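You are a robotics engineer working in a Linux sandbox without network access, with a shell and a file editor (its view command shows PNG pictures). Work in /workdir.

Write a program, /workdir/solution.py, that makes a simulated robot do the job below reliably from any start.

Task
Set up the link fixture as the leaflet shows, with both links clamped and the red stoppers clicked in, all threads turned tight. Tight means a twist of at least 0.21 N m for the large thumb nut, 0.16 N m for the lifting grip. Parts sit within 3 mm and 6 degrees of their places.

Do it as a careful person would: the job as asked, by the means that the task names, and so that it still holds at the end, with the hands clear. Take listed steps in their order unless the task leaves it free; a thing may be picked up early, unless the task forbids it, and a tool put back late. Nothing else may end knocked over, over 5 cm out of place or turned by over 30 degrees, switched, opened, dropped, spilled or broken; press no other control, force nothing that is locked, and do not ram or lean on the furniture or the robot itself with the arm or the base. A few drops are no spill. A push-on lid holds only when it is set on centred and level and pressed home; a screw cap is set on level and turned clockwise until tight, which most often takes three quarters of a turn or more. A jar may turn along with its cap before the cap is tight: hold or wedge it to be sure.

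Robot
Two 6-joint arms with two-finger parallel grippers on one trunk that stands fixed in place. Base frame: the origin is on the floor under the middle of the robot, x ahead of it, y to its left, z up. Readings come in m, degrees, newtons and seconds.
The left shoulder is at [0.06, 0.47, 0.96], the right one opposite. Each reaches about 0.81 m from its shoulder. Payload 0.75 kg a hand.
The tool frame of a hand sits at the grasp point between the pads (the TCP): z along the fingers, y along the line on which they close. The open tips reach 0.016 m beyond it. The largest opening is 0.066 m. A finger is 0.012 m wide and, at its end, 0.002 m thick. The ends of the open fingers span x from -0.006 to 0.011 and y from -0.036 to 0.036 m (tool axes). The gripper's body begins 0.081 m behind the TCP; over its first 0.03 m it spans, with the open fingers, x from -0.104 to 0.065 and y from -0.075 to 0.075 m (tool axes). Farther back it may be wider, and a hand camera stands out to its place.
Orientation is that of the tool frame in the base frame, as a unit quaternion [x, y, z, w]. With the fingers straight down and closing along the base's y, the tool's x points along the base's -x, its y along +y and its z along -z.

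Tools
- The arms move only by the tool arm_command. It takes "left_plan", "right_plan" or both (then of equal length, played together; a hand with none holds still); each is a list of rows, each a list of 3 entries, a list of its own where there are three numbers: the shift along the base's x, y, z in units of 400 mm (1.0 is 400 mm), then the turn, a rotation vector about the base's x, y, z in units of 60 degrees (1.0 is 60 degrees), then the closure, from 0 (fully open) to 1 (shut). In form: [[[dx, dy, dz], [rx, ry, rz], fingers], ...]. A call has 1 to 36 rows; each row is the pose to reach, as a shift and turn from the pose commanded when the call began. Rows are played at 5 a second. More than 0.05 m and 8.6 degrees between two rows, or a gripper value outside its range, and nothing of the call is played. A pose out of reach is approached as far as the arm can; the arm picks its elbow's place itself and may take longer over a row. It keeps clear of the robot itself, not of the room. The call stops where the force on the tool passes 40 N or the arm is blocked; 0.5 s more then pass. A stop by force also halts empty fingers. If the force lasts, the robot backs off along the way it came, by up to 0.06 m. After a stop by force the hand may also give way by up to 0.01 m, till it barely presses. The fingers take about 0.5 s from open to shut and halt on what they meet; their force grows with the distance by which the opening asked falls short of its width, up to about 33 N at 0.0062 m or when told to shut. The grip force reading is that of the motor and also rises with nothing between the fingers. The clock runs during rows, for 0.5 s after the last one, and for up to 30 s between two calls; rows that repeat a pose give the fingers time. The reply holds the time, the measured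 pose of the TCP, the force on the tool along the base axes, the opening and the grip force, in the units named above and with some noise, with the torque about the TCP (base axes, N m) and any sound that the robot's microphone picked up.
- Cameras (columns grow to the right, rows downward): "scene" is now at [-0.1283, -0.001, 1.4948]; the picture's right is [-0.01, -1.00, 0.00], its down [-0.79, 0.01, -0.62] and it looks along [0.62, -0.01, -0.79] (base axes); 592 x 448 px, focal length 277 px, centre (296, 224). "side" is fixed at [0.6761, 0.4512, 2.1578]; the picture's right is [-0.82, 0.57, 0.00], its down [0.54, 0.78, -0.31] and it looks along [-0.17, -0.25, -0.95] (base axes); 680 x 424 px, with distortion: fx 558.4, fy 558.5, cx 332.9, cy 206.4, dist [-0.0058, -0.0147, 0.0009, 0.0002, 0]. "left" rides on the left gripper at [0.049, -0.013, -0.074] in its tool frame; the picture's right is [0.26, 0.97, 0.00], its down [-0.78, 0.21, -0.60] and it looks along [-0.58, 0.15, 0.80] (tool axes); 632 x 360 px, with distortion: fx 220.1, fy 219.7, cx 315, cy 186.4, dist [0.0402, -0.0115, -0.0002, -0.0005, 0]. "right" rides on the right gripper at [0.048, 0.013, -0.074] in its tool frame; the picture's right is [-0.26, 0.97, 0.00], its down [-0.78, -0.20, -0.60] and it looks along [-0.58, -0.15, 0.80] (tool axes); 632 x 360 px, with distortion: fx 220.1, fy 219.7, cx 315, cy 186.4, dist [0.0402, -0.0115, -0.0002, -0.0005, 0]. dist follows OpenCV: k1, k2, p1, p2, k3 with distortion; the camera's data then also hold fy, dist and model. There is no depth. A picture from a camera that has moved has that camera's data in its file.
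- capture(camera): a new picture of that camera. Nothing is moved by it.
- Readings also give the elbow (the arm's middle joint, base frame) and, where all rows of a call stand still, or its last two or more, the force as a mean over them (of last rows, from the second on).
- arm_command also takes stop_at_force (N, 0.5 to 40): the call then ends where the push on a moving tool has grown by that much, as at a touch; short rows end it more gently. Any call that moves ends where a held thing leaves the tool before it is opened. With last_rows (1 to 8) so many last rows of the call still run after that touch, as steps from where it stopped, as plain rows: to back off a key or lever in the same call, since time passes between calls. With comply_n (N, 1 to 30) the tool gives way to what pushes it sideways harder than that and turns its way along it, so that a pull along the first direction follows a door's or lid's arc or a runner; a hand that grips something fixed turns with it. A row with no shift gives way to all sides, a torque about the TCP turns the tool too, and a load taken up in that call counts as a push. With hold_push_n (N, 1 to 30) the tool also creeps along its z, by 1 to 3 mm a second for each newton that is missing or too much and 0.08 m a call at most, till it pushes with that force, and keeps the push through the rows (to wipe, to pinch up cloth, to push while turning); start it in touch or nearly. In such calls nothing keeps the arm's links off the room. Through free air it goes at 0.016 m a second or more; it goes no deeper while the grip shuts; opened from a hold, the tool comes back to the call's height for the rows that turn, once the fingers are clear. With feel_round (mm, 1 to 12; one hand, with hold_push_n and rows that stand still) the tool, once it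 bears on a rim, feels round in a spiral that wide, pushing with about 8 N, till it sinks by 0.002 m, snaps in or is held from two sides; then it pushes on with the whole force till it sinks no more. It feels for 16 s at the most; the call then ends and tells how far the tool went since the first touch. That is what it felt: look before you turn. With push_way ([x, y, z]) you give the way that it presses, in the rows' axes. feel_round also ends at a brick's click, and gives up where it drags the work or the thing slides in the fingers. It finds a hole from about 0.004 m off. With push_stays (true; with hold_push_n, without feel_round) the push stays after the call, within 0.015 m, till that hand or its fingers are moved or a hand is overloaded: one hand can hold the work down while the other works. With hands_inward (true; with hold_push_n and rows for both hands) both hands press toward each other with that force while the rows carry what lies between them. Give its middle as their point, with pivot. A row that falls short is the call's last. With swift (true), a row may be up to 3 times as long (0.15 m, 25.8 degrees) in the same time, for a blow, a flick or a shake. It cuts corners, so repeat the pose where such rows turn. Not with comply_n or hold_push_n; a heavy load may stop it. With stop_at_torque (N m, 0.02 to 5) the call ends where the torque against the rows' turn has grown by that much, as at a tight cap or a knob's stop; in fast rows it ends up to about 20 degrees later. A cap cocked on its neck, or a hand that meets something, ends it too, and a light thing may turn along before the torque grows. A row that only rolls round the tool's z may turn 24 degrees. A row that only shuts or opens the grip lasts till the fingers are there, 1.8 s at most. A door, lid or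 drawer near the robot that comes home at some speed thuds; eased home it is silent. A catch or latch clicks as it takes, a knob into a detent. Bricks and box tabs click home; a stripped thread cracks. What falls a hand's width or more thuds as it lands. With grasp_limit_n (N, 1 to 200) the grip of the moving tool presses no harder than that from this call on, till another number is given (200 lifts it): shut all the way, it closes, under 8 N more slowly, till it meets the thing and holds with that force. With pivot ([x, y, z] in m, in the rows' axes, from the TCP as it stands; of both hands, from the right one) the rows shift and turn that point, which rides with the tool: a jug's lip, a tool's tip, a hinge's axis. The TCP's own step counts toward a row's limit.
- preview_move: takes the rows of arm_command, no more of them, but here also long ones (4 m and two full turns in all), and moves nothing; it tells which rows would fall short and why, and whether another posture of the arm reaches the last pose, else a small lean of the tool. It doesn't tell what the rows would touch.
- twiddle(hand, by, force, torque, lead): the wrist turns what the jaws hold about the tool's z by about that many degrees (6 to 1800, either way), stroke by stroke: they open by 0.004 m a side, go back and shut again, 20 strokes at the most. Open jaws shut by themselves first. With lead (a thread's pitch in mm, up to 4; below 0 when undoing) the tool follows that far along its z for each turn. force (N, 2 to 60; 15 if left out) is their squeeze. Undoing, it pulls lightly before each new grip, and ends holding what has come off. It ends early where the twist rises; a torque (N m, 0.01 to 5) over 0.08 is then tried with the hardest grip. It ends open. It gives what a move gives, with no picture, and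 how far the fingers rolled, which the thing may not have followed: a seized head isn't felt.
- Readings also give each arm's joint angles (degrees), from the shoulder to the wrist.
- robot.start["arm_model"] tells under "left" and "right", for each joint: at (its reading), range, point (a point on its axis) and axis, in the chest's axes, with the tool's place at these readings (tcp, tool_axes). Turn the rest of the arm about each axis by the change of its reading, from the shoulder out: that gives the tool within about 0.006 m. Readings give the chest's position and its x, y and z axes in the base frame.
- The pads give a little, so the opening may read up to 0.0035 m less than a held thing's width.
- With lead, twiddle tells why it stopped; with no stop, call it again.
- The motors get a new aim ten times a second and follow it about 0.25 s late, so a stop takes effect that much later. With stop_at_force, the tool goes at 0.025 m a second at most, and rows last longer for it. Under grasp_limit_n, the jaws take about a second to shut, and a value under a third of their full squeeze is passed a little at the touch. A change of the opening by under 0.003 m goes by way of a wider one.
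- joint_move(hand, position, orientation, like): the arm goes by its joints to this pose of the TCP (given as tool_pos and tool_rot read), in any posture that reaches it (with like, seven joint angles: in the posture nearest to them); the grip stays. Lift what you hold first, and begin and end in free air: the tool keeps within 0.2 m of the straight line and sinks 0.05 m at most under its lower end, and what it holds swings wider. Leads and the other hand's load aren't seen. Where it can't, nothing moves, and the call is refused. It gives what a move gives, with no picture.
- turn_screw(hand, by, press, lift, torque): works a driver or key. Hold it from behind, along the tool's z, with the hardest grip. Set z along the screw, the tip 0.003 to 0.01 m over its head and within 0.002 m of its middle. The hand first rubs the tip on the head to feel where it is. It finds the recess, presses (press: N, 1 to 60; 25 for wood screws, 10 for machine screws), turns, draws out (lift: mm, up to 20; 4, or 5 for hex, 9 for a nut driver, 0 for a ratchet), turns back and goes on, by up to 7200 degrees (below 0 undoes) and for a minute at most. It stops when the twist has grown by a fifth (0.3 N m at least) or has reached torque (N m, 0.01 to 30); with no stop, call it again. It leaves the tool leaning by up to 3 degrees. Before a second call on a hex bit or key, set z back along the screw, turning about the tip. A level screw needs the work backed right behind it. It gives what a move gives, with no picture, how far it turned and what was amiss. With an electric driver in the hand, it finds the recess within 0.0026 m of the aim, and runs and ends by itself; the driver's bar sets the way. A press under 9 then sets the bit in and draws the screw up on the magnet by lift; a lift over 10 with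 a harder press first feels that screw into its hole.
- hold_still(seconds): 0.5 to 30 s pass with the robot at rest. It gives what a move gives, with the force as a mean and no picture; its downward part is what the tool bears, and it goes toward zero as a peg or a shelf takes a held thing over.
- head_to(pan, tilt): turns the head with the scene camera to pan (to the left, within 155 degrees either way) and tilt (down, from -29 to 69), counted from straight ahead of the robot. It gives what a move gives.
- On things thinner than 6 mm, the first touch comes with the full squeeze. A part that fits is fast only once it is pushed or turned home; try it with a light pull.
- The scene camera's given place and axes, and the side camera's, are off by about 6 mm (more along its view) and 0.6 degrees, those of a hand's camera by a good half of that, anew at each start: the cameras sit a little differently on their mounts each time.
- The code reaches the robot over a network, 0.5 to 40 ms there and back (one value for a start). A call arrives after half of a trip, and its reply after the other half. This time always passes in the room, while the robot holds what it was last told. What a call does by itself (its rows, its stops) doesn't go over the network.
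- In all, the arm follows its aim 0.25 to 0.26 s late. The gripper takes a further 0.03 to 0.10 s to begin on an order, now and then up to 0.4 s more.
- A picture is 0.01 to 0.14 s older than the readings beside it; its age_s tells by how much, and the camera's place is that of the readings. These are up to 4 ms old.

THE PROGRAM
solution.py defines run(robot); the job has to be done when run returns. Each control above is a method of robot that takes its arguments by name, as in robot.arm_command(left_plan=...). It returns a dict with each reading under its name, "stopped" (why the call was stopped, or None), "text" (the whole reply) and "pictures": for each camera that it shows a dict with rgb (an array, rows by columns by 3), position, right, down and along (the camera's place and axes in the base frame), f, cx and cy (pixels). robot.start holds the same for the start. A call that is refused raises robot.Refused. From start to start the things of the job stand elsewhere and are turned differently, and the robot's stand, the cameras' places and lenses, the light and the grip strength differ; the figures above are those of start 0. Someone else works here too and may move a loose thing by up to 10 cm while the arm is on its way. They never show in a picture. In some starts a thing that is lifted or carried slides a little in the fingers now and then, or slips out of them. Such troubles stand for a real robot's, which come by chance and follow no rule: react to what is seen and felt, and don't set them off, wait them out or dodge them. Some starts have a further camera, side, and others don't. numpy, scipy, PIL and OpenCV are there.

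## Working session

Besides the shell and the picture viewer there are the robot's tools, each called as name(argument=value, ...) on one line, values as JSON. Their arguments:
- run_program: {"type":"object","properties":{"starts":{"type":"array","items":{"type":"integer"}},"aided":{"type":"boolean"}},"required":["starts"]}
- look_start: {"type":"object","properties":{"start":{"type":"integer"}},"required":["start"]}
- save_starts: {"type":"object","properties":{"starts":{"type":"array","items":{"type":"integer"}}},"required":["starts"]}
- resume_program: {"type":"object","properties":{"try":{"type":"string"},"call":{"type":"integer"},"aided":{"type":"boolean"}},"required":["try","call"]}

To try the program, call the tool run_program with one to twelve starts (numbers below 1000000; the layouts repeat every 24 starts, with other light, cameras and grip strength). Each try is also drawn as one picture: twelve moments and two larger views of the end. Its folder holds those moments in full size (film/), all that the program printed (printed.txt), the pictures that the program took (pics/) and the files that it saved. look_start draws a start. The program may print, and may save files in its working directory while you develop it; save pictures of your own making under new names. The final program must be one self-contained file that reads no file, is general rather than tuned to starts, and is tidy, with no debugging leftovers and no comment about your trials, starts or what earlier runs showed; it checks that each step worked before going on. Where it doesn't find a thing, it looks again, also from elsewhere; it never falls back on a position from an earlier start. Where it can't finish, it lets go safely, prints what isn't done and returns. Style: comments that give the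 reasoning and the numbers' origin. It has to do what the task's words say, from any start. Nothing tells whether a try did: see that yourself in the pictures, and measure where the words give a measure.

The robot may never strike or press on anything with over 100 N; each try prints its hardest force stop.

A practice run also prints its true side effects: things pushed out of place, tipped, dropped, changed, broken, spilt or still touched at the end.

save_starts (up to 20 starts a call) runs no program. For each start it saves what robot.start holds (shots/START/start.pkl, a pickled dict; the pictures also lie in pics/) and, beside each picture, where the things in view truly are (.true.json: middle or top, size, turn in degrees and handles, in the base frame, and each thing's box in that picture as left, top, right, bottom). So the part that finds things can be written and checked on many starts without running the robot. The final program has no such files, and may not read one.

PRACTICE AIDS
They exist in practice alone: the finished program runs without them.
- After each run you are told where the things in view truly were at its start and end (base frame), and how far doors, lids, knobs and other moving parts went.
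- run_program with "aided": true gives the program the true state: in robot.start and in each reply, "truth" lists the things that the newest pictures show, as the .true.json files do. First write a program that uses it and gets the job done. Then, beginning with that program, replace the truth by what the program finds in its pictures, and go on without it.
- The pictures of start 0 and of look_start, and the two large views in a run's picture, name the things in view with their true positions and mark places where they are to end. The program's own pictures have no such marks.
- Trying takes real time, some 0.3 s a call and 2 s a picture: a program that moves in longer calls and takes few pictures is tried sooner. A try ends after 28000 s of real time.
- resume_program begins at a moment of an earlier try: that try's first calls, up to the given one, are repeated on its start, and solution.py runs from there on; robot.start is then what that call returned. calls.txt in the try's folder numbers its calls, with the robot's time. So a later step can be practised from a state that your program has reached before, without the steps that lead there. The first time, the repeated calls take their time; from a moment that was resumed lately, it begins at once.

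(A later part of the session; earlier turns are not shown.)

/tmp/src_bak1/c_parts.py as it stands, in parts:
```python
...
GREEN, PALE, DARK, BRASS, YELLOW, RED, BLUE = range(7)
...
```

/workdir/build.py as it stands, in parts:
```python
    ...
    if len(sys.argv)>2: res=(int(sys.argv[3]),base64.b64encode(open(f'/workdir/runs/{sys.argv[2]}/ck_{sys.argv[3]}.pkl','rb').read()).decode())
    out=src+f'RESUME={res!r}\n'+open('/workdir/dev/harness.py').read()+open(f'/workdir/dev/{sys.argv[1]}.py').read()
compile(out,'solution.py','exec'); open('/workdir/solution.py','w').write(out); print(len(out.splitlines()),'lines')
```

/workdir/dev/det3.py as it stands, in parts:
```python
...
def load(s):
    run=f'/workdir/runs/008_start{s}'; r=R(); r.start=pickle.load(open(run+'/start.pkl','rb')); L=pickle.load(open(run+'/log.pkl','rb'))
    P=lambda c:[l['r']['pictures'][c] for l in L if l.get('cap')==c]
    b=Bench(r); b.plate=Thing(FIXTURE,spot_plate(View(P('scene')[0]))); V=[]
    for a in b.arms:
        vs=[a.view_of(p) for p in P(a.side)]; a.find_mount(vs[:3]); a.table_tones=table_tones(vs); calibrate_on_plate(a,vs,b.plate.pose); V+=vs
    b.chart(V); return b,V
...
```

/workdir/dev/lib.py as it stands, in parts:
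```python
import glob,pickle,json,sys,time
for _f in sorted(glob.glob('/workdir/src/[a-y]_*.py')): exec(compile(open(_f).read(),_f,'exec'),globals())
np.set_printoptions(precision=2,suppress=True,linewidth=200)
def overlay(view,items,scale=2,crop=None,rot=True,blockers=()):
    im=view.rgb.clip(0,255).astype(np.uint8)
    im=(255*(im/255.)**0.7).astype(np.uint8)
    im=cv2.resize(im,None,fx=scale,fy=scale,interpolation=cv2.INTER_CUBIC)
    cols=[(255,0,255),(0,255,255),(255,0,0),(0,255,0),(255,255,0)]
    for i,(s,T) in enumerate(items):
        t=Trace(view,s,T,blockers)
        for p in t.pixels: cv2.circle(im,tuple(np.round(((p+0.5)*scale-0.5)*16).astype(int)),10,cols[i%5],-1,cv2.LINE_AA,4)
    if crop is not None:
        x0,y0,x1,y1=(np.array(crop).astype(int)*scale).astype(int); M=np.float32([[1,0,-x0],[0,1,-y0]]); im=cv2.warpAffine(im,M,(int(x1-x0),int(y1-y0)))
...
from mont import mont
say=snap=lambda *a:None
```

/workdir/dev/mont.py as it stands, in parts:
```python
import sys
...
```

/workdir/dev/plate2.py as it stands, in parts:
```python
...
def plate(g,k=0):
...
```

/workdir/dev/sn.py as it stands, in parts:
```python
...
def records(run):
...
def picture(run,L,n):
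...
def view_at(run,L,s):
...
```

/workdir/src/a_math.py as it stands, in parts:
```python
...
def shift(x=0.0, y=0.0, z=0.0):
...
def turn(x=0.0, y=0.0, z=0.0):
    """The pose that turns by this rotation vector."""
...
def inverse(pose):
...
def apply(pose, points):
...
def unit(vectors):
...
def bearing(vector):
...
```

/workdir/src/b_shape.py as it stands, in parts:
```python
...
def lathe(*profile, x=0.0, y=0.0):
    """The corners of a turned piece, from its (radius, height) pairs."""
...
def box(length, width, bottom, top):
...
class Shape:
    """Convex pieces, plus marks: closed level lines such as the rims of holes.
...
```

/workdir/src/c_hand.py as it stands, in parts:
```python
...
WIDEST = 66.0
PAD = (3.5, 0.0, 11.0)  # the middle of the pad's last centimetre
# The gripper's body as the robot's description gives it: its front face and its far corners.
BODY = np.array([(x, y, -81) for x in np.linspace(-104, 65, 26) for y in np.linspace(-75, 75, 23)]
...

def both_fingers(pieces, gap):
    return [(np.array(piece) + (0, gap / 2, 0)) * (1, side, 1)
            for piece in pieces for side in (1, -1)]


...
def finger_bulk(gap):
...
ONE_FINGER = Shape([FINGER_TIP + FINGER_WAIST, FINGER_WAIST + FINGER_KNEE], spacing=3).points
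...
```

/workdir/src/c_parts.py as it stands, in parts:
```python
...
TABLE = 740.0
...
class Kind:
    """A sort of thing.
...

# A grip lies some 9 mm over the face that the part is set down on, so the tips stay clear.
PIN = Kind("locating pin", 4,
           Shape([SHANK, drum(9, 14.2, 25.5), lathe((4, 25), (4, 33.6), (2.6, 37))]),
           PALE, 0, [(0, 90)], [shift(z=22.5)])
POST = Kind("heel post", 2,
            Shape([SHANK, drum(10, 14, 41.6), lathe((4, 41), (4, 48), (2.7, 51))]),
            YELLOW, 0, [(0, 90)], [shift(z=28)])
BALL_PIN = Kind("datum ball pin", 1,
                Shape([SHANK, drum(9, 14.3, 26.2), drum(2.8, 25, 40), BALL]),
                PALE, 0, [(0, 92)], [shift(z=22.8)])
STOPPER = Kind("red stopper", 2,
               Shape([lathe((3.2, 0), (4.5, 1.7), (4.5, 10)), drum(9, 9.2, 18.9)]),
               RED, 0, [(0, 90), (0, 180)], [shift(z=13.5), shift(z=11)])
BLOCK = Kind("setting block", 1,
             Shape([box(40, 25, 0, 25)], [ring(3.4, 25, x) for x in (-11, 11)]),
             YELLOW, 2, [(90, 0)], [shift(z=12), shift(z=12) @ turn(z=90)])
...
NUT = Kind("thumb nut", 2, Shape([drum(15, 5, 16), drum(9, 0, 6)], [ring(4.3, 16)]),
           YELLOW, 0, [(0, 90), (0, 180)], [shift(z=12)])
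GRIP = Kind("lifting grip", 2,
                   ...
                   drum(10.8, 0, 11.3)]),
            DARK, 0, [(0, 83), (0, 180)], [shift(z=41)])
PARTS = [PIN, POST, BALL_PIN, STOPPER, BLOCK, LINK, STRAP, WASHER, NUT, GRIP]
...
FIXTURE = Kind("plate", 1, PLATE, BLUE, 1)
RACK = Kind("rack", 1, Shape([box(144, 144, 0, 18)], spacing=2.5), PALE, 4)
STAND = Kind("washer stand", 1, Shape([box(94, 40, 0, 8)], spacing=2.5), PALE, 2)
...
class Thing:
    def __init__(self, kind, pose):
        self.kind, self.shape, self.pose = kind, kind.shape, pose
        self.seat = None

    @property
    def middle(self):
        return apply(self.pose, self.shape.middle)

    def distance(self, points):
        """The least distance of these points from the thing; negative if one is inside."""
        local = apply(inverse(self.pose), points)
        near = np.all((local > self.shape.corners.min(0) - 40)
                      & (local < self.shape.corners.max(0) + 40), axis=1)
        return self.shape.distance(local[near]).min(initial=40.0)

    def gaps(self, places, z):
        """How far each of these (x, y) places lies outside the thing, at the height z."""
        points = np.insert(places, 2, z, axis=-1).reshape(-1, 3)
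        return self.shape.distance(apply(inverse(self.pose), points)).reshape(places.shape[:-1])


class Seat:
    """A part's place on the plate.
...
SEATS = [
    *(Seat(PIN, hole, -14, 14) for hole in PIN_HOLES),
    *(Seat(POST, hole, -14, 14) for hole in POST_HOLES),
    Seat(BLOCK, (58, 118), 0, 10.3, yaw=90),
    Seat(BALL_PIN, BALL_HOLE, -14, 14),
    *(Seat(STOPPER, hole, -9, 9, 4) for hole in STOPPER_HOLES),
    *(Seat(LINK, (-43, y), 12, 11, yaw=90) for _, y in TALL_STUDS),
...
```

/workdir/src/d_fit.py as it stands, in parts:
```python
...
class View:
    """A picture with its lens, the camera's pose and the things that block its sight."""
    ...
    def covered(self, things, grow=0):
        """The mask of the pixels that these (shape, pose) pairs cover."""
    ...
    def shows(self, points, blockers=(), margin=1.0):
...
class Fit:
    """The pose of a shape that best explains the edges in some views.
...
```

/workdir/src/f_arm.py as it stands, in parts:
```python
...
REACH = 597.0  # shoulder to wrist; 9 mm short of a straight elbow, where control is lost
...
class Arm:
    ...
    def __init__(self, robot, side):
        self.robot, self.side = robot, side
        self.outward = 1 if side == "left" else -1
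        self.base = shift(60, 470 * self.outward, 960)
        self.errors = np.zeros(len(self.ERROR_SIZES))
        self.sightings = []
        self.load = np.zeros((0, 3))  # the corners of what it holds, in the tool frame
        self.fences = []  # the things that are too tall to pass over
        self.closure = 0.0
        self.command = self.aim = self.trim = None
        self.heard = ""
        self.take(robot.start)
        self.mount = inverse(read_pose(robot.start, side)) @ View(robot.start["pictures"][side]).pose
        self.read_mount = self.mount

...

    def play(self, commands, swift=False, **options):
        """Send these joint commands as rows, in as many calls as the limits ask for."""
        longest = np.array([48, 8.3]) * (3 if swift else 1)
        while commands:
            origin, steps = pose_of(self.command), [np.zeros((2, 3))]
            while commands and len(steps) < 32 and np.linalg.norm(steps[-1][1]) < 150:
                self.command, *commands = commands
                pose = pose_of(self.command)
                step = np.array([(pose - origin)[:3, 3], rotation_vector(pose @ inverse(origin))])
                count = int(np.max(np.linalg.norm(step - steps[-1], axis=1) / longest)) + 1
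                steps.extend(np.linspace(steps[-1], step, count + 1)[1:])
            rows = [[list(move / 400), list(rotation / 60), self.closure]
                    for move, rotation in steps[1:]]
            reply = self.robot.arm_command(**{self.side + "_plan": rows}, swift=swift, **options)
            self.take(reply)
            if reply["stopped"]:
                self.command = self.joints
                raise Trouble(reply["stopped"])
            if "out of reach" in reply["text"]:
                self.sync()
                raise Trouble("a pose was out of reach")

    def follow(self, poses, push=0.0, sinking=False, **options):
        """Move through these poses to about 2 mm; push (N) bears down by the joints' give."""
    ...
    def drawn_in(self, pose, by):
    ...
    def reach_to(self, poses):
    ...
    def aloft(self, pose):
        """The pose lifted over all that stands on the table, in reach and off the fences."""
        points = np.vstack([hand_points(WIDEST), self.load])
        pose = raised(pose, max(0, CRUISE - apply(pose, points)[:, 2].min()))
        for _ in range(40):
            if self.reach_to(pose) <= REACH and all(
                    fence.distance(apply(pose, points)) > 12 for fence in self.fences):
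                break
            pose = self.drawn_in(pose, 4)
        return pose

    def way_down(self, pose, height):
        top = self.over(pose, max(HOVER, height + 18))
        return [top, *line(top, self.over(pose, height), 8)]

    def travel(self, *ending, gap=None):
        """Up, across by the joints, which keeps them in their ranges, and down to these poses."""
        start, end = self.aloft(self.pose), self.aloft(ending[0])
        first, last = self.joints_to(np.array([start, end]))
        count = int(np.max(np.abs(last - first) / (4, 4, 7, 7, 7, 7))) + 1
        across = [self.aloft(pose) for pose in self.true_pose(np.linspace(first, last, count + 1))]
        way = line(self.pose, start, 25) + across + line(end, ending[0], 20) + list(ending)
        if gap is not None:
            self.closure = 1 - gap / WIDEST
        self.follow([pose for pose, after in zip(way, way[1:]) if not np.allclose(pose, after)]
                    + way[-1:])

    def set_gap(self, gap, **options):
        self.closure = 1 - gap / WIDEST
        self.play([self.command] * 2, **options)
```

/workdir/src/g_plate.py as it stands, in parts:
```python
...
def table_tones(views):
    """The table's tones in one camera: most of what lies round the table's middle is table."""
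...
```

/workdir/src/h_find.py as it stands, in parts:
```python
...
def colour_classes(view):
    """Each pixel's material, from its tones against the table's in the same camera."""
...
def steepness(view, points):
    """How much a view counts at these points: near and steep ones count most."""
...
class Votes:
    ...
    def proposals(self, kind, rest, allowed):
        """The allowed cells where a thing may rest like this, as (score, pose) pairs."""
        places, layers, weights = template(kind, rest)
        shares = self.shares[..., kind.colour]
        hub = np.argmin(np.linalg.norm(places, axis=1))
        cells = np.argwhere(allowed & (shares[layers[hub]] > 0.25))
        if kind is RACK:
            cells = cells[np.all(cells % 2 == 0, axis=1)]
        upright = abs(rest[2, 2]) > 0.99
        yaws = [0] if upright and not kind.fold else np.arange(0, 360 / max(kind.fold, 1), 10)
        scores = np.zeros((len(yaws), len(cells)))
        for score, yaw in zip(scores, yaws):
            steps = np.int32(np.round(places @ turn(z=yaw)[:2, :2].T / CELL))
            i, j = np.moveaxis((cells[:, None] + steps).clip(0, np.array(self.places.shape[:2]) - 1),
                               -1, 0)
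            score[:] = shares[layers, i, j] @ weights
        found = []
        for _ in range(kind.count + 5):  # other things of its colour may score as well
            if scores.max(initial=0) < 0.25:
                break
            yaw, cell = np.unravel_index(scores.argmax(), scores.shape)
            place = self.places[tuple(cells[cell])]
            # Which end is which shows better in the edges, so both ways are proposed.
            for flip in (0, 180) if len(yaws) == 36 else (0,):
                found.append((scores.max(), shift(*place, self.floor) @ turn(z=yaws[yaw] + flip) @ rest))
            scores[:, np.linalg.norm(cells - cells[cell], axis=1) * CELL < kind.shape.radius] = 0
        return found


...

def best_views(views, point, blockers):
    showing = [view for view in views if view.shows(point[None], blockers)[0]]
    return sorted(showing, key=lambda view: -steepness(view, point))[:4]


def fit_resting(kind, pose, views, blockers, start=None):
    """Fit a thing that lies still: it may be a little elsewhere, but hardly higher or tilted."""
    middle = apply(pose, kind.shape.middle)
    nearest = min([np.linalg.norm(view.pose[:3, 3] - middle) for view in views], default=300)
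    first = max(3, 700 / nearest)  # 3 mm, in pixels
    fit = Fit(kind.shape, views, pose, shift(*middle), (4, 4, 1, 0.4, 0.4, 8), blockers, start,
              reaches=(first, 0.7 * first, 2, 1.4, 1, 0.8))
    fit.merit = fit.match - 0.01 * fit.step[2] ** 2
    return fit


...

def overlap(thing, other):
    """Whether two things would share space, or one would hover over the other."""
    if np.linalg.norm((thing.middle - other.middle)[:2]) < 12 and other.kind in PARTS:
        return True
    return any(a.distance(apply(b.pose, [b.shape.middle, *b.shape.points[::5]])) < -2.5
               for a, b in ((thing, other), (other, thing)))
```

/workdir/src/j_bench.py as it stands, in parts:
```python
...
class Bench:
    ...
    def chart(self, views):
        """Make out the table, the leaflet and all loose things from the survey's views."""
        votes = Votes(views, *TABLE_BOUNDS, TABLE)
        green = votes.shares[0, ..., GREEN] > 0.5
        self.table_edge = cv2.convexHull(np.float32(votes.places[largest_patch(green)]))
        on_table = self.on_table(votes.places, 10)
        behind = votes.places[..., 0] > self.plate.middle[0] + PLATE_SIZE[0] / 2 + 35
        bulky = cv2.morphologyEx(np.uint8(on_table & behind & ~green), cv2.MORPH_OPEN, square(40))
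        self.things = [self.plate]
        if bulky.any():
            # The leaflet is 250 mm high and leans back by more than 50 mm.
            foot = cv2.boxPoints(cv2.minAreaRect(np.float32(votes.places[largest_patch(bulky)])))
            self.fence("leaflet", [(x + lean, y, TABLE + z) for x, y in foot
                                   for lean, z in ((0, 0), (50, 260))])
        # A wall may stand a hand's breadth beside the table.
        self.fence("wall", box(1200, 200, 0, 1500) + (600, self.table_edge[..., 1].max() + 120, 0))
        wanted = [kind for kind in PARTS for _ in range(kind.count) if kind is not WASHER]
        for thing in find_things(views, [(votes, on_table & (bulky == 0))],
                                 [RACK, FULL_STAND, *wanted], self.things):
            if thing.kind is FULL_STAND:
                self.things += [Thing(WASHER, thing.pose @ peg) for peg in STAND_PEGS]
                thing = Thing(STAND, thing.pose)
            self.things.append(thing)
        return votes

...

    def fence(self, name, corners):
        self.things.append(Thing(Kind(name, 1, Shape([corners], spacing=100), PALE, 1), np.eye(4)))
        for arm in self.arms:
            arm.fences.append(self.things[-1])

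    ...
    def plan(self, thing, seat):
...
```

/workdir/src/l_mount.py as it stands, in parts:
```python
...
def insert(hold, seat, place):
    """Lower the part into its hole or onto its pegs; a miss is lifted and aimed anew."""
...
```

```bash
cd /workdir && sed -n 60,95p runs/006_start0/solution.py | cut -c1-220; grep -n "" runs/006_start0/say.txt | tail -40 | cut -c1-330
```

```text
    p=np.array([0.45,0.03,1.0]); L.go(p,lean('left',p,45))
    p=np.array([0.36,-0.10,1.0]); R.go(p,lean('right',p,60)); R.cap(); L.cap()
    p=np.array([0.45,0.03,1.0]); L.go(p,rz(15)@lean('left',p,45),g=0.7); R.cap()
    L.go(p,lean('left',p,45)@rz(90)); R.cap()
    L.go(p,lean('left',p,45)@rz(-90)); R.cap()
    for A,sg in ((L,-1),(R,1)):
        p=polar(A.side,0,0.35,1.0); A.go(p,lean(A.side,p,0))
    A=R; p=np.array([0.70,-0.35,0.90]); RR=lean('right',p,25)
    A.go(p,RR,g=0.8); A.go(p-[0,0,0.11])
    for i in range(10): A.go(A.cp+[0,0,-1e-5],hold=0)
    for i in range(10): A.go(A.cp+[0,0,-1e-5],hold=5)
    for i in range(10): A.go(A.cp+[0,0,-0.002],hold=0)
    A.go(hold=10,hold_push_n=5,push_way=[0,0,-1]); A.cap()
    A.go(hold=5); 
    A.go(hold=10,hold_push_n=15,push_way=[0,0,-1]); A.cap()
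    A.go(hold=5)
    A.go(hold=10,hold_push_n=15,push_way=[0,0,-1],push_stays=True); A.cap()
    for i in range(10): A.go(A.cp+[0,0,0.005],hold=0)
    A.go(A.cp+[0,0,-0.07],step=0.003,stop_at_force=4); A.cap()
    A.go(hold=5)
    for i in range(8): A.go(A.cp+[0,0,-0.004],hold=0)
    A.cap()
    for i in range(14): A.go(A.cp+[0,0,0.005],hold=0)
    A.go(hold=5,hold_push_n=10,push_way=[0,0,-1],feel_round=3)
    A.go(hold=5)
    A.go(A.cp+[0,0,0.1])
    pickle.dump(LOG,open('log.pkl','wb')); print('wall',t0,time.time()-t0)
58:right t 88.2 cmd [ 0.7    -0.35    0.7698] err [-336.1  244.4  118. ] [ 18.77 -27.91  38.65] F [0.8, 0.2, 2.1] q [49.1, 13.9, 0.0, 130.2, 173.1, 22.1, -173.1] gap 0.0128 None {'hold_push_n': 15, 'push_way': [0, 0, -1]} []
59:right t 89.9 cmd [ 0.7    -0.35    0.7698] err [-336.4  244.6  117.2] [ 18.77 -27.91  38.65] F [0.3, -0.5, 1.4] q [49.1, 13.9, 0.0, 130.3, 173.2, 22.1, -173.1] gap 0.0128 None {} []
60:right t 92.5 cmd [ 0.7    -0.35    0.7698] err [-338.3  243.8   60.5] [ 19.26 -26.8   38.59] F [-0.8, -1.1, 1.8] q [48.9, 24.1, 0.0, 130.7, 173.8, 32.2, -173.6] gap 0.0128 None {'hold_push_n': 15, 'push_way': [0, 0, -1], 'push_stays': True} []
61:right t 93.2 cmd [ 0.7    -0.35    0.7748] err [-338.6  243.5   54.8] [ 18.97 -26.57  38.64] F [1.9, -0.3, -0.6] q [48.9, 24.1, 0.0, 130.7, 173.7, 31.9, -173.6] gap 0.0128 None {} []
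62:right t 94.0 cmd [ 0.7    -0.35    0.7798] err [-339.8  241.7   46.8] [ 18.5  -25.82  38.76] F [0.7, 1.3, -2.6] q [48.9, 24.1, 0.0, 130.7, 173.7, 30.9, -173.6] gap 0.0128 None {} []
63:right t 94.7 cmd [ 0.7    -0.35    0.7848] err [-339.8  241.6   44.6] [ 18.25 -25.7   38.69] F [1.3, 0.9, -3.2] q [48.9, 23.5, 0.0, 130.7, 173.6, 30.0, -173.5] gap 0.0128 None {} []
64:right t 95.5 cmd [ 0.7    -0.35    0.7898] err [-339.3  241.9   45.7] [ 18.38 -25.99  38.87] F [0.8, 1.5, -2.7] q [48.9, 22.4, 0.0, 130.7, 173.4, 29.2, -173.5] gap 0.0128 None {} []
65:right t 96.2 cmd [ 0.7    -0.35    0.7948] err [-338.8  241.7   46.5] [ 18.28 -25.96  38.7 ] F [1.6, 0.5, -3.3] q [48.9, 21.3, 0.0, 130.7, 173.5, 28.0, -173.4] gap 0.0128 None {} []
66:right t 96.9 cmd [ 0.7    -0.35    0.7998] err [-338.   241.6   46.2] [ 18.34 -26.07  38.48] F [2.3, 1.3, -2.8] q [48.9, 20.5, 0.0, 130.7, 173.8, 27.4, -173.4] gap 0.0128 None {} []
67:right t 97.7 cmd [ 0.7    -0.35    0.8048] err [-338.3  241.9   46.4] [ 18.24 -26.04  38.31] F [2.6, 1.2, -3.2] q [49.0, 19.6, 0.0, 130.7, 173.8, 26.5, -173.4] gap 0.0128 None {} []
68:right t 98.4 cmd [ 0.7    -0.35    0.8098] err [-338.6  241.4   45.2] [ 18.21 -26.04  38.41] F [1.6, 1.8, -2.7] q [49.0, 18.7, 0.0, 130.7, 173.7, 25.6, -173.3] gap 0.0128 None {} []
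69:right t 99.1 cmd [ 0.7    -0.35    0.8148] err [-338.8  241.3   46.3] [ 18.06 -26.09  38.65] F [0.5, 1.1, -3.8] q [49.0, 17.6, 0.0, 130.7, 173.4, 24.4, -173.2] gap 0.0128 None {} []
70:right t 99.9 cmd [ 0.7    -0.35    0.8198] err [-339.1  240.9   44. ] [ 17.76 -25.9   38.85] F [0.4, 0.2, -2.9] q [49.0, 16.9, 0.0, 130.7, 173.1, 23.5, -173.2] gap 0.0128 None {} []
71:right t 105.4 cmd [ 0.7    -0.35    0.7498] err [-340.   244.1   59.8] [ 19.36 -26.17  37.7 ] F [-1.3, -3.1, 2.0] q [49.4, 27.9, 0.0, 130.3, 175.2, 35.0, -173.8] gap 0.0128 None {'stop_at_force': 4} []
72:right t 107.2 cmd [ 0.7    -0.35    0.7498] err [-339.7  244.5   60.1] [ 19.47 -26.16  37.72] F [-0.3, -2.3, 1.8] q [49.4, 27.9, 0.0, 130.2, 175.2, 35.0, -173.8] gap 0.0128 None {} []
73:right t 107.9 cmd [ 0.7    -0.35    0.7458] err [-340.1  244.2   60.6] [ 19.49 -26.31  37.75] F [-0.2, -2.5, 1.7] q [49.4, 28.6, 0.0, 130.2, 175.2, 35.8, -173.8] gap 0.0128 None {} []
74:right t 108.6 cmd [ 0.7    -0.35    0.7418] err [-340.4  244.2   58.8] [ 19.47 -26.05  37.74] F [0.0, -3.0, 2.9] q [49.4, 29.7, 0.0, 130.0, 175.3, 36.5, -173.8] gap 0.0128 None {} []
75:right t 109.4 cmd [ 0.7    -0.35    0.7378] err [-340.7  244.1   60. ] [ 19.58 -26.14  37.74] F [0.2, -1.5, 1.8] q [49.4, 30.2, 0.0, 130.0, 175.3, 37.2, -173.8] gap 0.0128 None {} []
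76:right t 110.1 cmd [ 0.7    -0.35    0.7338] err [-341.6  243.7   59.6] [ 19.47 -26.05  37.74] F [-0.9, -2.1, 1.7] q [49.4, 31.0, 0.0, 129.9, 175.3, 37.7, -173.8] gap 0.0128 None {} []
77:right t 110.8 cmd [ 0.7    -0.35    0.7298] err [-341.5  243.9   59.5] [ 19.58 -25.93  37.77] F [-1.0, -1.5, 1.9] q [49.4, 31.9, 0.0, 129.7, 175.3, 38.3, -173.9] gap 0.0128 None {} []
78:right t 111.6 cmd [ 0.7    -0.35    0.7258] err [-341.3  244.2   60.3] [ 19.58 -25.93  37.77] F [-1.4, -1.3, 2.1] q [49.4, 32.6, 0.0, 129.4, 175.3, 38.7, -173.9] gap 0.0128 None {} []
79:right t 112.3 cmd [ 0.7    -0.35    0.7218] err [-341.4  244.7   59.5] [ 19.58 -25.93  37.77] F [-1.2, -2.8, 2.0] q [49.4, 33.5, 0.0, 129.2, 175.3, 39.4, -173.9] gap 0.0128 None {} []
80:right t 113.1 cmd [ 0.7    -0.35    0.7178] err [-341.5  244.4   59.4] [ 19.69 -25.92  37.79] F [-1.3, -1.7, 2.8] q [49.4, 34.3, 0.0, 129.1, 175.3, 40.1, -173.9] gap 0.0128 None {} []
81:right t 113.8 cmd [ 0.7    -0.35    0.7228] err [-341.7  244.3   53.6] [ 19.55 -25.78  37.75] F [0.1, -2.3, -0.2] q [49.4, 34.3, 0.0, 129.0, 175.3, 39.9, -173.9] gap 0.0128 None {} []
82:right t 114.6 cmd [ 0.7    -0.35    0.7278] err [-342.4  243.3   46.8] [ 19.11 -25.14  37.74] F [1.3, 1.4, -2.6] q [49.4, 34.3, 0.0, 129.0, 175.3, 39.2, -173.9] gap 0.0128 None {} []
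83:right t 115.3 cmd [ 0.7    -0.35    0.7328] err [-341.3  244.2   47.3] [ 19.21 -25.28  37.89] F [0.4, 0.9, -3.6] q [49.4, 33.4, 0.0, 129.0, 175.3, 38.4, -173.8] gap 0.0128 None {} []
84:right t 116.0 cmd [ 0.7    -0.35    0.7378] err [-341.5  243.9   48.7] [ 19.13 -25.3   37.77] F [0.7, 1.7, -4.5] q [49.4, 32.1, 0.0, 129.4, 175.2, 37.6, -173.8] gap 0.0128 None {} []
85:right t 116.9 cmd [ 0.7    -0.35    0.7428] err [-341.3  243.9   47.4] [ 19.11 -25.4   37.86] F [1.4, 1.6, -3.4] q [49.4, 31.4, 0.0, 129.5, 175.2, 36.9, -173.8] gap 0.0128 None {} []
86:right t 117.6 cmd [ 0.7    -0.35    0.7478] err [-341.1  243.7   48.9] [ 19.16 -25.45  37.8 ] F [1.4, 1.9, -4.3] q [49.4, 30.1, 0.0, 129.8, 175.2, 36.0, -173.8] gap 0.0128 None {} []
87:right t 118.3 cmd [ 0.7    -0.35    0.7528] err [-341.1  243.5   48.3] [ 19.11 -25.4   37.86] F [1.0, 1.6, -2.4] q [49.4, 29.2, 0.0, 130.0, 175.2, 35.2, -173.7] gap 0.0128 None {} []
88:right t 119.1 cmd [ 0.7    -0.35    0.7578] err [-340.7  244.    48.4] [ 19.03 -25.52  37.72] F [1.8, 2.7, -3.5] q [49.4, 28.2, 0.0, 130.0, 175.2, 34.4, -173.7] gap 0.0128 None {} []
89:right t 119.8 cmd [ 0.7    -0.35    0.7628] err [-340.5  243.7   46.8] [ 18.88 -25.43  37.82] F [1.7, 3.0, -3.0] q [49.4, 27.5, 0.0, 130.1, 175.2, 33.7, -173.7] gap 0.0128 None {} []
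90:right t 120.6 cmd [ 0.7    -0.35    0.7678] err [-340.6  244.1   46.7] [ 19.07 -25.83  37.77] F [1.8, 0.6, -3.4] q [49.5, 26.7, 0.0, 130.3, 175.2, 33.4, -173.7] gap 0.0128 None {} []
91:right t 121.3 cmd [ 0.7    -0.35    0.7728] err [-339.7  242.7   46. ] [ 18.49 -25.72  38.77] F [0.7, 2.2, -3.5] q [48.9, 25.7, 0.0, 130.3, 173.5, 32.0, -173.6] gap 0.0128 None {} []
92:right t 122.0 cmd [ 0.7    -0.35    0.7778] err [-338.   242.3   46.9] [ 18.56 -25.94  38.53] F [2.1, 2.0, -2.5] q [48.8, 24.7, 0.0, 130.3, 173.8, 31.3, -173.6] gap 0.0128 None {} []
93:right t 122.8 cmd [ 0.7    -0.35    0.7828] err [-338.1  242.2   45.5] [ 18.43 -25.8   38.49] F [2.1, 1.9, -2.8] q [48.9, 23.9, 0.0, 130.4, 173.8, 30.4, -173.5] gap 0.0128 None {} []
94:right t 123.5 cmd [ 0.7    -0.35    0.7878] err [-337.9  242.6   46.7] [ 18.42 -26.05  38.6 ] F [1.4, 1.3, -3.4] q [48.9, 22.8, 0.0, 130.5, 173.7, 29.5, -173.5] gap 0.0128 None {} []
95:right t 136.0 cmd [ 0.7    -0.35    0.7878] err [-337.4  243.    35.5] [ 19.43 -26.8   38.4 ] F [-0.7, -0.3, 1.0] q [48.8, 25.5, 0.0, 130.5, 174.0, 33.4, -173.7] gap 0.0128 None {'hold_push_n': 10, 'push_way': [0, 0, -1], 'feel_round': 3} []
96:right t 137.8 cmd [ 0.7    -0.35    0.7878] err [-337.4  242.9   35.4] [ 19.43 -26.8   38.4 ] F [0.4, -0.9, 1.8] q [48.8, 25.5, 0.0, 130.5, 174.0, 33.4, -173.7] gap 0.0128 None {} []
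97:right t 139.1 cmd [ 0.7    -0.35    0.8878] err [-338.8  240.    19.1] [ 16.85 -26.49  40.05] F [-0.4, 0.8, -3.6] q [48.8, 9.5, 0.0, 129.6, 168.6, 15.0, -170.1] gap 0.0128 None {} []
```

```bash
cd /workdir && rm -rf /tmp/src_bak2 && cp -r src /tmp/src_bak2 && grep -h "TEXT stopped" runs/01[2-7]*/say.txt | cut -c1-260 | sed 's/^[0-9]* [0-9]*s//; s/row [0-9]*/row N/' | sort | uniq -c | sort -rn | head -5; python - <<'E'
import re
def sub(f,a,b,n=1):
    p='/workdir/src/'+f; s=open(p).read(); assert s.count(a)==n,(f,a,s.count(a)); open(p,'w').write(s.replace(a,b))
open('/workdir/dev/ed.py','w').write('''def sub(f,a,b,n=1):
    p='/workdir/src/'+f; s=open(p).read(); assert s.count(a)==n,(f,a,s.count(a)); open(p,'w').write(s.replace(a,b))
def cut(f,a,z,b):
    p='/workdir/src/'+f; s=open(p).read(); assert s.count(a)==1,(f,a,s.count(a)); i=s.index(a); j=s.index(z,i+1) if z else len(s); open(p,'w').write(s[:i]+b+s[j:])
''')
import sys; sys.path.insert(0,'/workdir/dev'); from ed import *
cut('c_hand.py',"# The gripper's body as the robot's description","def both_fingers",'''

def crate(*spans):
    """Points on the faces of a box, too close together for a stud to pass between them."""
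    ticks = [np.linspace(low, high, int((high - low) / 7) + 2) for low, high in spans]
    grid = np.stack(np.meshgrid(*ticks), -1).reshape(-1, 3)
    return grid[np.any(grid[..., None] == spans, axis=(1, 2))]


# The body as one hand's camera shows the other: rail, camera (two boxes), bracket, wrist.
BODY = np.vstack([crate((-22, 22), (-77, 77), (-103, -76)),
                  crate((18, 58), (-27, 27), (-95, -72)), crate((58, 66), (-27, 27), (-95, -82)),
                  crate((-115, -22), (-24, 24), (-142, -96)),
                  crate((-42, 42), (-42, 42), (-200, -135))])


''')
cut('c_parts.py','STOPPER = Kind(','BLOCK = Kind(','''STOPPER = Kind("red stopper", 2,
               Shape([lathe((3.8, 0), (4.9, 1.7), (4.9, 8)),
                      lathe((9, 7), (9, 16.3), (8.1, 17.8), (6, 18.7))]),
               RED, 0, [(0, 90), (0, 180)], [shift(z=13), shift(z=10.5), endwise(9.3)])
''')
sub('c_parts.py','# A grip lies some 9 mm','''def endwise(middle):
    """The grip on both ends of a round part that lies across the arm."""
    return shift(z=middle) @ turn(x=90)


# A grip lies some 9 mm''')
sub('c_parts.py','[shift(z=22.5)]','[shift(z=22.5), endwise(18.5)]')
sub('c_parts.py','[shift(z=28)]','[shift(z=28), endwise(25.5)]')
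sub('c_parts.py','[shift(z=22.8)]','[shift(z=22.8), endwise(25.5)]')
sub('c_parts.py','[(0, 90), (0, 180)], [shift(z=12)]','[(0, 90), (0, 180)], [shift(z=11.5), shift(z=8), endwise(8)]')
sub('c_parts.py','[shift(z=41)]','[shift(z=41), endwise(25)]')
sub('c_parts.py','Seat(STOPPER, hole, -9, 9, 4)','Seat(STOPPER, hole, -7, 7, 3)')
# arm
sub('f_arm.py',"self.fences = []  # the things that are too tall to pass over","self.fences = []  # the things too tall to pass over, each with the way away from it")
cut('f_arm.py',"        for _ in range(40):\n            if self.reach_to(pose)","    def way_down",'''        for _ in range(40):
            ways = [away for fence, away in self.fences if fence.distance(apply(pose, points)) < 12]
            if not ways and self.reach_to(pose) <= REACH:
                break
            pose = shift(*4 * unit(ways[0])) @ pose if ways else self.drawn_in(pose, 4)
        return pose

''')
sub('f_arm.py','''    def play(self, commands, swift=False, **options):
        """Send these joint commands as rows, in as many calls as the limits ask for."""
''','''    def play(self, commands, gap=None, swift=False, **options):
        """Set the fingers' gap, then send these joint commands as rows, in one call or more."""
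        if gap is not None and 1 - gap / WIDEST != self.closure:
            self.closure, commands = 1 - gap / WIDEST, [self.command, *commands]
''')
sub('f_arm.py','''        if gap is not None:
            self.closure = 1 - gap / WIDEST
        self.follow([pose for pose, after in zip(way, way[1:]) if not np.allclose(pose, after)]
                    + way[-1:])

    def set_gap(self, gap, **options):
        self.closure = 1 - gap / WIDEST
        self.play([self.command] * 2, **options)
''','''        self.follow([pose for pose, after in zip(way, way[1:]) if not np.allclose(pose, after)]
                    + way[-1:], gap=gap)

    def set_gap(self, gap):
        self.play([self.command], gap)
''')
sub('h_find.py','''            # Which end is which shows better in the edges, so both ways are proposed.
            for flip in (0, 180) if len(yaws) == 36 else (0,):''','''            # Which way it lies shows better in the edges, so the other way is proposed too.
            for flip in {0, yaws[len(yaws) // 2]}:''')
sub('j_bench.py','''            self.fence("leaflet", [(x + lean, y, TABLE + z) for x, y in foot
                                   for lean, z in ((0, 0), (50, 260))])''','''            self.fence("leaflet", (-1, 0), [(x + lean, y, TABLE + z) for x, y in foot
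                                            for lean, z in ((0, 0), (50, 260))])''')
sub('j_bench.py','''self.fence("wall", box(1200, 200, 0, 1500) + (600, self.table_edge[..., 1].max() + 120, 0))''','''self.fence("wall", (0, -1),
                   box(1200, 200, 0, 1500) + (600, self.table_edge[..., 1].max() + 120, 0))''')
sub('j_bench.py','def fence(self, name, corners):','def fence(self, name, away, corners):')
sub('j_bench.py','arm.fences.append(self.things[-1])','arm.fences.append((self.things[-1], away))')
E
cd dev && cat > mk.py <<'E'
# cache surveyed benches: mk.py name...
import sys,pickle
import det3,det4
from lib import *
for a in sys.argv[1:]:
    b,V=(det4.load(a) if '_' in a else det3.load(int(a)))
    d=dict(errors=[x.errors for x in b.arms],edge=b.table_edge,things=[(t.kind.name,t.pose,t.shape.corners if t.kind.name in('leaflet','wall') else None) for t in b.things],start=b.robot.start)
    pickle.dump(d,open('/workdir/dev/benches/%s.pkl'%a.split('start')[-1],'wb')); print(a,[k.name for k in b.missing],end='; ',flush=True)
E
mkdir -p benches; export OMP_NUM_THREADS=1 OPENBLAS_NUM_THREADS=1; (python mk.py 12 8 012_start0 012_start14 012_start20 012_start3 > /tmp/o1 2>&1 &  python mk.py 012_start5 012_start6 011_start1 011_start2 011_start4 011_start7 > /tmp/o2 2>&1; wait); cat /tmp/o1 /tmp/o2; python -c "
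from lib import *
print(len(BODY),len(ONE_FINGER))"
```

```text
      2  TEXT stopped in row N (right hand): the torque grew by the amount asked; the commanded pose is now the measured one ['stopped in row 6 (right hand): the torque grew by the amount asked; the commanded pose is now the measured one']
      1  TEXT stopped in row N (right hand): the torque grew by the amount asked; the commanded pose is now the measured one ['stopped in row 7 (right hand): the torque grew by the amount asked; the commanded pose is now the measured one']
      1  TEXT stopped in row N (right hand): the torque grew by the amount asked; the commanded pose is now the measured one ['stopped in row 3 (right hand): the torque grew by the amount asked; the commanded pose is now the measured one']
      1  TEXT stopped in row N (right hand): the torque grew by the amount asked; the commanded pose is now the measured one ['stopped in row 12 (right hand): the torque grew by the amount asked; the commanded pose is now the measured one']
      1  TEXT stopped in row N (right hand): the torque grew by the amount asked; the commanded pose is now the measured one ['stopped in row 11 (right hand): the torque grew by the amount asked; the commanded pose is now the measured one']
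12 []; 8 []; 012_start0 []; 012_start14 []; 012_start20 []; 012_start3 []; 012_start5 []; 012_start6 []; 011_start1 []; 011_start2 []; 011_start4 []; 011_start7 []; 2200 457
```

```bash
cd /workdir/dev && cat > pl.py <<'E'
# offline planner over cached benches: pl.py n n n
from lib import *
KINDS={k.name:k for k in PARTS+[FIXTURE,RACK,STAND]}
class R: pass
def bench(n):
    d=pickle.load(open(f'/workdir/dev/benches/{n}.pkl','rb')); r=R(); r.start=d['start']; b=Bench(r); b.table_edge=d['edge']
    for a,e in zip(b.arms,d['errors']): a.errors=e
    for name,pose,c in d['things']:
        if c is None: b.things.append(Thing(KINDS[name],pose))
        else: b.fence(name,(-1,0) if name=='leaflet' else (0,-1),c)
    b.plate=b.things[0]; return b
if __name__=='__main__':
  for n in sys.argv[1:]:
    b=bench(n); t0=time.time(); print(n,b.plate.pose[:2,3].round(),round(bearing(b.plate.pose[:3,0])),end=': ')
    for seat in SEATS:
        c=[(b.plan(th,seat),th) for th in b.loose if th.kind is seat.kind]
        (cost,ch),th=min(c,key=lambda e:e[0][0])
        if cost>7: print('%s %d,%d y%d %.1f %s;'%(seat.kind.name[-5:],*th.middle[:2],bearing(th.pose[:3,0]),cost,ch and ' '.join('%s%d'%(h.grasp.arm.side[0],h.grasp.lean) for h in ch[::2])),end=' ',flush=True)
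        th.seat=seat; th.pose=b.plate.pose@seat.pose
    print('(%.0fs)'%(time.time()-t0))
E
export OMP_NUM_THREADS=1 OPENBLAS_NUM_THREADS=1; (python pl.py 0 1 2 3 4 5 > /tmp/o1 2>&1 &  python pl.py 6 7 8 12 14 20 > /tmp/o2 2>&1; wait); cat /tmp/o1 /tmp/o2
```

```text
0 [550.   9.] 0: link 729,348 y103 inf None; (6s)
1 [548.  14.] 0: strap 747,-403 y-75 inf None; (7s)
2 [496.  69.] 0: strap 606,-153 y142 inf None; (9s)
3 [550.  81.] 0: strap 613,-144 y-164 7.2 r20 l35; (8s)
4 [498.  17.] 0: strap 718,-286 y-79 inf None; (5s)
5 [550.  10.] 0: (6s)
6 [561.  25.] 0: g pin 565,209 y96 11.8 l100 l50; l pin 685,105 y-2 8.4 l40 r25; (11s)
7 [548. 118.] 0: strap 620,-62 y6 8.4 r35 l25; strap 720,-285 y-100 inf None; asher 512,-132 y82 8.9 r15 l15; (22s)
8 [550. 210.] -1: opper 412,263 y-178 17.9 l140 l50; strap 602,-122 y43 inf None; (20s)
12 [561.  74.] 0:  post 527,483 y84 7.9 l50; strap 671,-157 y-177 8.0 r30 l35; strap 752,-272 y132 inf None; asher 519,-210 y105 8.9 r15 l15; (21s)
14 [565.  24.] 0: (7s)
20 [543.   9.] 0:  post 692,264 y0 11.7 l115 l50; block 390,-159 y-123 8.6 l-45; l pin 704,125 y-1 9.0 l50 r20; strap 389,-246 y-127 7.2 r-20; (8s)
```

```bash
cd /workdir/dev && cat > col1.py <<'E'
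from sn import *
from collections import defaultdict
class A: pass
T=defaultdict(list); F=defaultdict(list)
for run in sys.argv[1:]:
    L=records(run); caps=[l for l in L if l.get('name')=='capture'][:31]; arms={}
    for side in('left','right'):
        vs=[View(picture(run,L,l['n'])) for l in caps if l['kw']['camera']==side][:12]
        s=[l for l in L if 'snap' in l and l['side']==side]
        if not s: continue
        for v in vs: v.blockers=[(finger_bulk(66),v.pose@inverse(s[0]['pose'])@s[0]['tool'])]
        arms[side]=A(); arms[side].table_tones=table_tones(vs)
    for s in L:
        if s.get('snap') in('refit','seated'):
            v=view_at(run,L,s); v.arm=arms[s['side']]; k,p=s['items'][0]; k=KINDS[k]; cc=colour_classes(v); free=~v.covered(v.blockers,2)
            for D,off in((T,0),(F,1)):
                f=fit_resting(k,shift(0,off*(k.shape.radius+12))@p,[v],[]) if off else fit_resting(k,p,[v],[])
                m=v.covered([(k.shape,f.pose)])&free
                if m.sum()>20: D[k.name,s['snap']].append((f.match,np.mean(cc[m]==k.colour),1-np.mean(np.isin(cc[m],(GREEN,BLUE)))))
for k in sorted(T):
    a=np.array(T[k]); b=np.array(F[k]); print(k[0][-6:],k[1][:3],len(a),*[np.percentile(a[:,i],[0,10,50]) for i in range(3)],'| F',np.percentile(b,90,axis=0))
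E
export OMP_NUM_THREADS=1; python col1.py 012_start0 012_start3 012_start20 012_start14 012_start6 | sed 's/0\././g'
```

```text
ll pin ref 12 [.52 .56 .73] [.19 .28 .36] [.78 .79 .83] | F [.1  .25 .25]
ll pin sea 3 [.57 .6  .72] [.26 .28 .38] [.58 .6  .66] | F [.07 .   .  ]
l post ref 40 [.28 .35 .69] [.76 .89 .97] [.95 .96 .99] | F [.16 .11 .26]
l post sea 10 [.21 .41 .44] [.02 .06 .11] [.66 .68 .82] | F [.1  .   .04]
g grip ref 7 [.69 .69 .7 ] [.63 .63 .84] [.63 .63 .84] | F [.12 .06 .06]
g grip sea 6 [.49 .5  .58] [.71 .72 .75] [.71 .72 .75] | F [.12 .06 .06]
link ref 13 [.78 .8  .85] [.76 .78 .88] [.77 .79 .88] | F [.13 .4  .4 ]
link sea 5 [.85 .87 .91] [.8  .8  .83] [.84 .84 .85] | F [.64 .73 .77]
ng pin ref 45 [.14 .55 .64] [.   .34 .5 ] [.   .43 .58] | F [.14 .4  .44]
ng pin sea 20 [.56 .59 .66] [.26 .36 .55] [.33 .42 .61] | F [.06 .   .  ]
topper ref 25 [.09 .76 .89] [.   .91 .96] [. 1. 1.] | F [.2  .02 .22]
topper sea 12 [.81 .82 .93] [.96 .97 1.  ] [.98 .99 1.  ] | F [.13 .02 .07]
 block ref 18 [.34 .82 .91] [.73 .98 1.  ] [.73 1.   1.  ] | F [.23 .26 .33]
 block sea 4 [.86 .87 .88] [.99 .99 .99] [1. 1. 1.] | F [.17 .16 .19]
strap ref 17 [.55 .59 .74] [.51 .56 .92] [.87 .91 .95] | F [.1  .51 .51]
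strap sea 4 [.63 .64 .69] [.91 .91 .92] [.95 .95 .95] | F [.1  .06 .28]
mb nut ref 7 [.84 .85 .86] [.97 .98 .99] [.98 .99 1.  ] | F [.13 .15 .17]
mb nut sea 6 [.8  .82 .86] [.86 .86 .86] [.98 .98 1.  ] | F [.14 .19 .31]
washer ref 11 [.28 .45 .65] [.47 .64 .94] [.87 .9  1.  ] | F [.18 1.   1.  ]
washer sea 3 [.57 .57 .6 ] [.41 .42 .43] [.94 .94 .95] | F [.17 .06 .36]
```

```bash
cd /workdir/dev && grep -h "seated" ../runs/012_start3/say.txt | sed -n 5,6p; grep -h "seated" ../runs/012_start0/say.txt | sed -n 5,6p; rm -f ../pics/a.png; python sn.py 80 2 012_start3:168 012_start0:169- 012_start6:389,399-
```

```text
168 260s seated 0.46 [.09 .21 -.07 .19 .29 -.06]
194 300s seated 0.79 [.58 .30 -.17 .09 1.3 -.40]
169 269s seated 0.78 [.39 .15 -.53 .22 .35 .48]
187 298s seated 0.73 [.19 -.16 .33 -.03 -.42 .04]
```

View /workdir/pics/a.png

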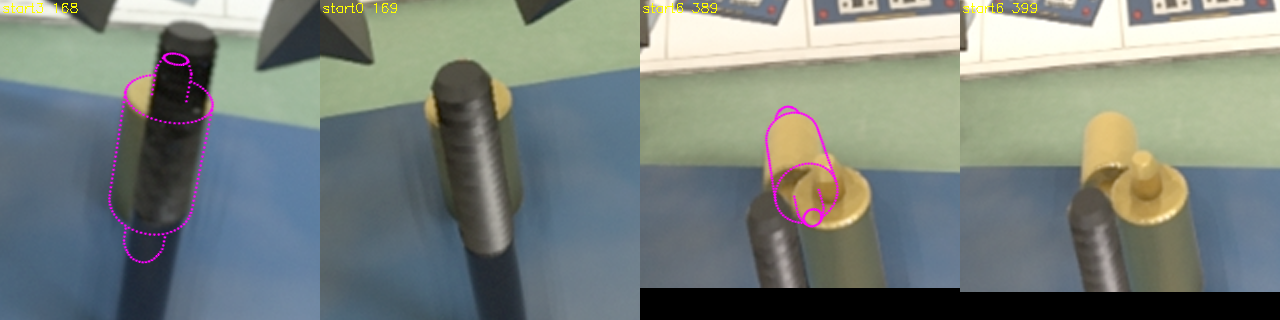

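```bash
cd /workdir/dev && grep -h "^27[0-9] \|^28[0-3] " ../runs/012_start0/say.txt | grep -v "plate\|miss" | cut -c1-100;  grep -h "^30[7-9] \|^31[0-9] " ../runs/012_start14/say.txt | grep -v "plate\|miss" | cut -c1-100; grep -h "^23[2-9] " ../runs/012_start14/say.txt | grep "held"; grep -h "^43[5-9] " ../runs/012_start3/say.txt | grep "held"; rm -f ../pics/a.png; python sn.py 60 1.8 012_start0:271-,274- 012_start14:309-,312-,233-,236-
```

```text
270 428s closed 16.70 18.00 [-1.3 -1.1 -1.5]
271 428s held 0.33 [3.1 .36 .31 -.08 -.39 -.01] 16.70
274 434s SLID 0.47 0.67
274 434s held 0.67 [-4.0 -.03 2.2 .10 -3.2 -.02] 16.70
276 437s probe -0.58
277 437s held 0.55 [.00 .08 .76 -1.8 6.5 .00] 16.70
279 440s held 0.56 [-.38 -.00 .12 -.19 .19 -.00] 16.70
281 443s probe 0.89
282 443s held 0.50 [1.8 .25 -.52 1.0 .36 -.03] 16.70
308 494s closed 16.40 18.00 [-.26 -.21 .00]
309 494s held 0.70 [1.2 .36 .18 .05 .09 .01] 16.40
312 500s SLID 0.62 0.82
312 500s held 0.82 [-1.9 -.88 3.4 6.8 -32.3 -.43] 16.40
315 513s probe 1.68
316 513s held 0.67 [.06 -.21 -1.4 .19 -.87 -.02] 16.40
318 516s held 0.77 [.00 -.01 .18 .04 -.27 -.00] 16.40
233 376s held 0.58 [1.0 .14 .34 -.70 .39 -.01] 16.40
236 382s held 0.71 [.46 -.02 -10.1 -3.4 .40 .83] 16.40
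436 674s held 0.69 [.04 .28 .36 1.2 .18 -.13] 23.50
439 679s held 0.73 [-.82 -.14 -2.5 -.40 .89 .19] 23.50
```

View /workdir/pics/a.png

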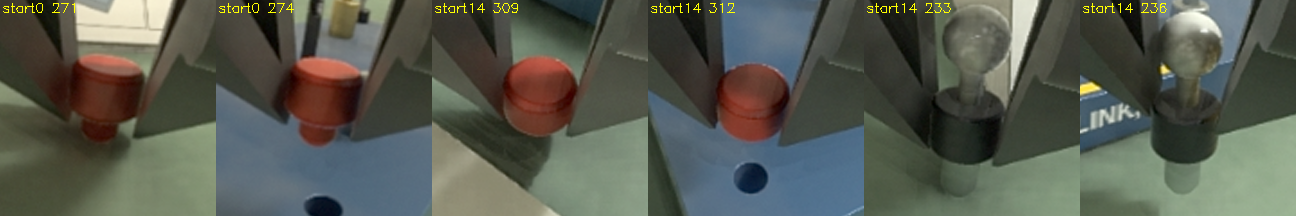

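```bash
cd /workdir && cat > /tmp/e2.py <<'E'
import sys; sys.path.insert(0,'/workdir/dev'); from ed import *
# ---- finding
cut('h_find.py','def fit_resting(','def overlap(','''def fit_resting(thing, views, blockers):
    """Fit a thing that lies still: it may be a little elsewhere, but hardly higher or tilted."""
    nearest = min([np.linalg.norm(view.pose[:3, 3] - thing.middle) for view in views], default=300)
    first = max(3, 700 / nearest)  # 3 mm, in pixels
    return Fit(thing.shape, views, thing.pose, shift(*thing.middle), (4, 4, 1, 0.4, 0.4, 8),
               blockers, reaches=(first, 0.7 * first, 2, 1.4, 1, 0.8))


def find_things(views, floors, wanted, known, guesses=()):
    """The things of the wanted kinds (one entry for each) that these views show.

    floors: the votes over each level that a thing may lie on, with the cells that it has.
    guesses: things in holes, on pegs or on other things, where no template finds them.
    A thing that is there has half of its edges found or more; chance finds up to a fifth.
    """
    blockers = [(thing.shape, thing.pose) for thing in known]
    offers = [(0.55, 0.38, guess) for guess in guesses if guess.kind in wanted]
    for kind, (votes, allowed) in product(dict.fromkeys(wanted), floors):
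        offers += [(score + 0.1 * (rest is kind.rests[0]), 0.25, Thing(kind, pose))
                   for rest in kind.rests for score, pose in votes.proposals(kind, rest, allowed)]
    judged = []
    for score, least_match, thing in offers:
        fit = fit_resting(thing, best_views(views, thing, blockers), blockers)
        if fit.match > least_match:
            thing.pose = fit.pose
            judged.append((score + fit.match - 0.01 * fit.step[2] ** 2, thing))
    wanted, found = list(wanted), []
    for merit, thing in sorted(judged, key=lambda entry: -entry[0]):
        rivals = [other for other in known if thing not in guesses or other.kind is thing.kind]
        if merit > 0.75 and thing.kind in wanted and not any(
                overlap(thing, other) for other in rivals + found):
            wanted.remove(thing.kind)
            found.append(thing)
            thing.merit = merit, max([m for m, t in judged if t is not thing and overlap(t, thing)], default=0)  #DBG
    return found


''')
cut('h_find.py','def best_views(','def fit_resting(','''def best_views(views, thing, blockers):
    """The nearest and steepest of the views that show a thing's top."""
    top = np.r_[thing.middle[:2], thing.top]
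    showing = [view for view in views if view.shows(top[None], blockers, -4)[0]]
    return sorted(showing, key=lambda view: -steepness(view, top))[:4]


''')
sub('c_parts.py','''    def distance(self, points):
        """The least''','''    @property
    def top(self):
        return apply(self.pose, self.shape.corners)[:, 2].max()

    def distance(self, points):
        """The least''')
E
python /tmp/e2.py; sed -n '/def hides/,/return hidden/p' src/b_shape.py | head -5
```

```text
    def hides(self, points, eye, margin=0.0):
        """Which points lie behind or in this shape, grown by margin (all in its frame)."""
        hidden = np.zeros(len(points), bool)
        rays = points - eye
        nearest = np.clip(rays @ (self.middle - eye) / np.sum(rays * rays, axis=1), 0, 1)
```

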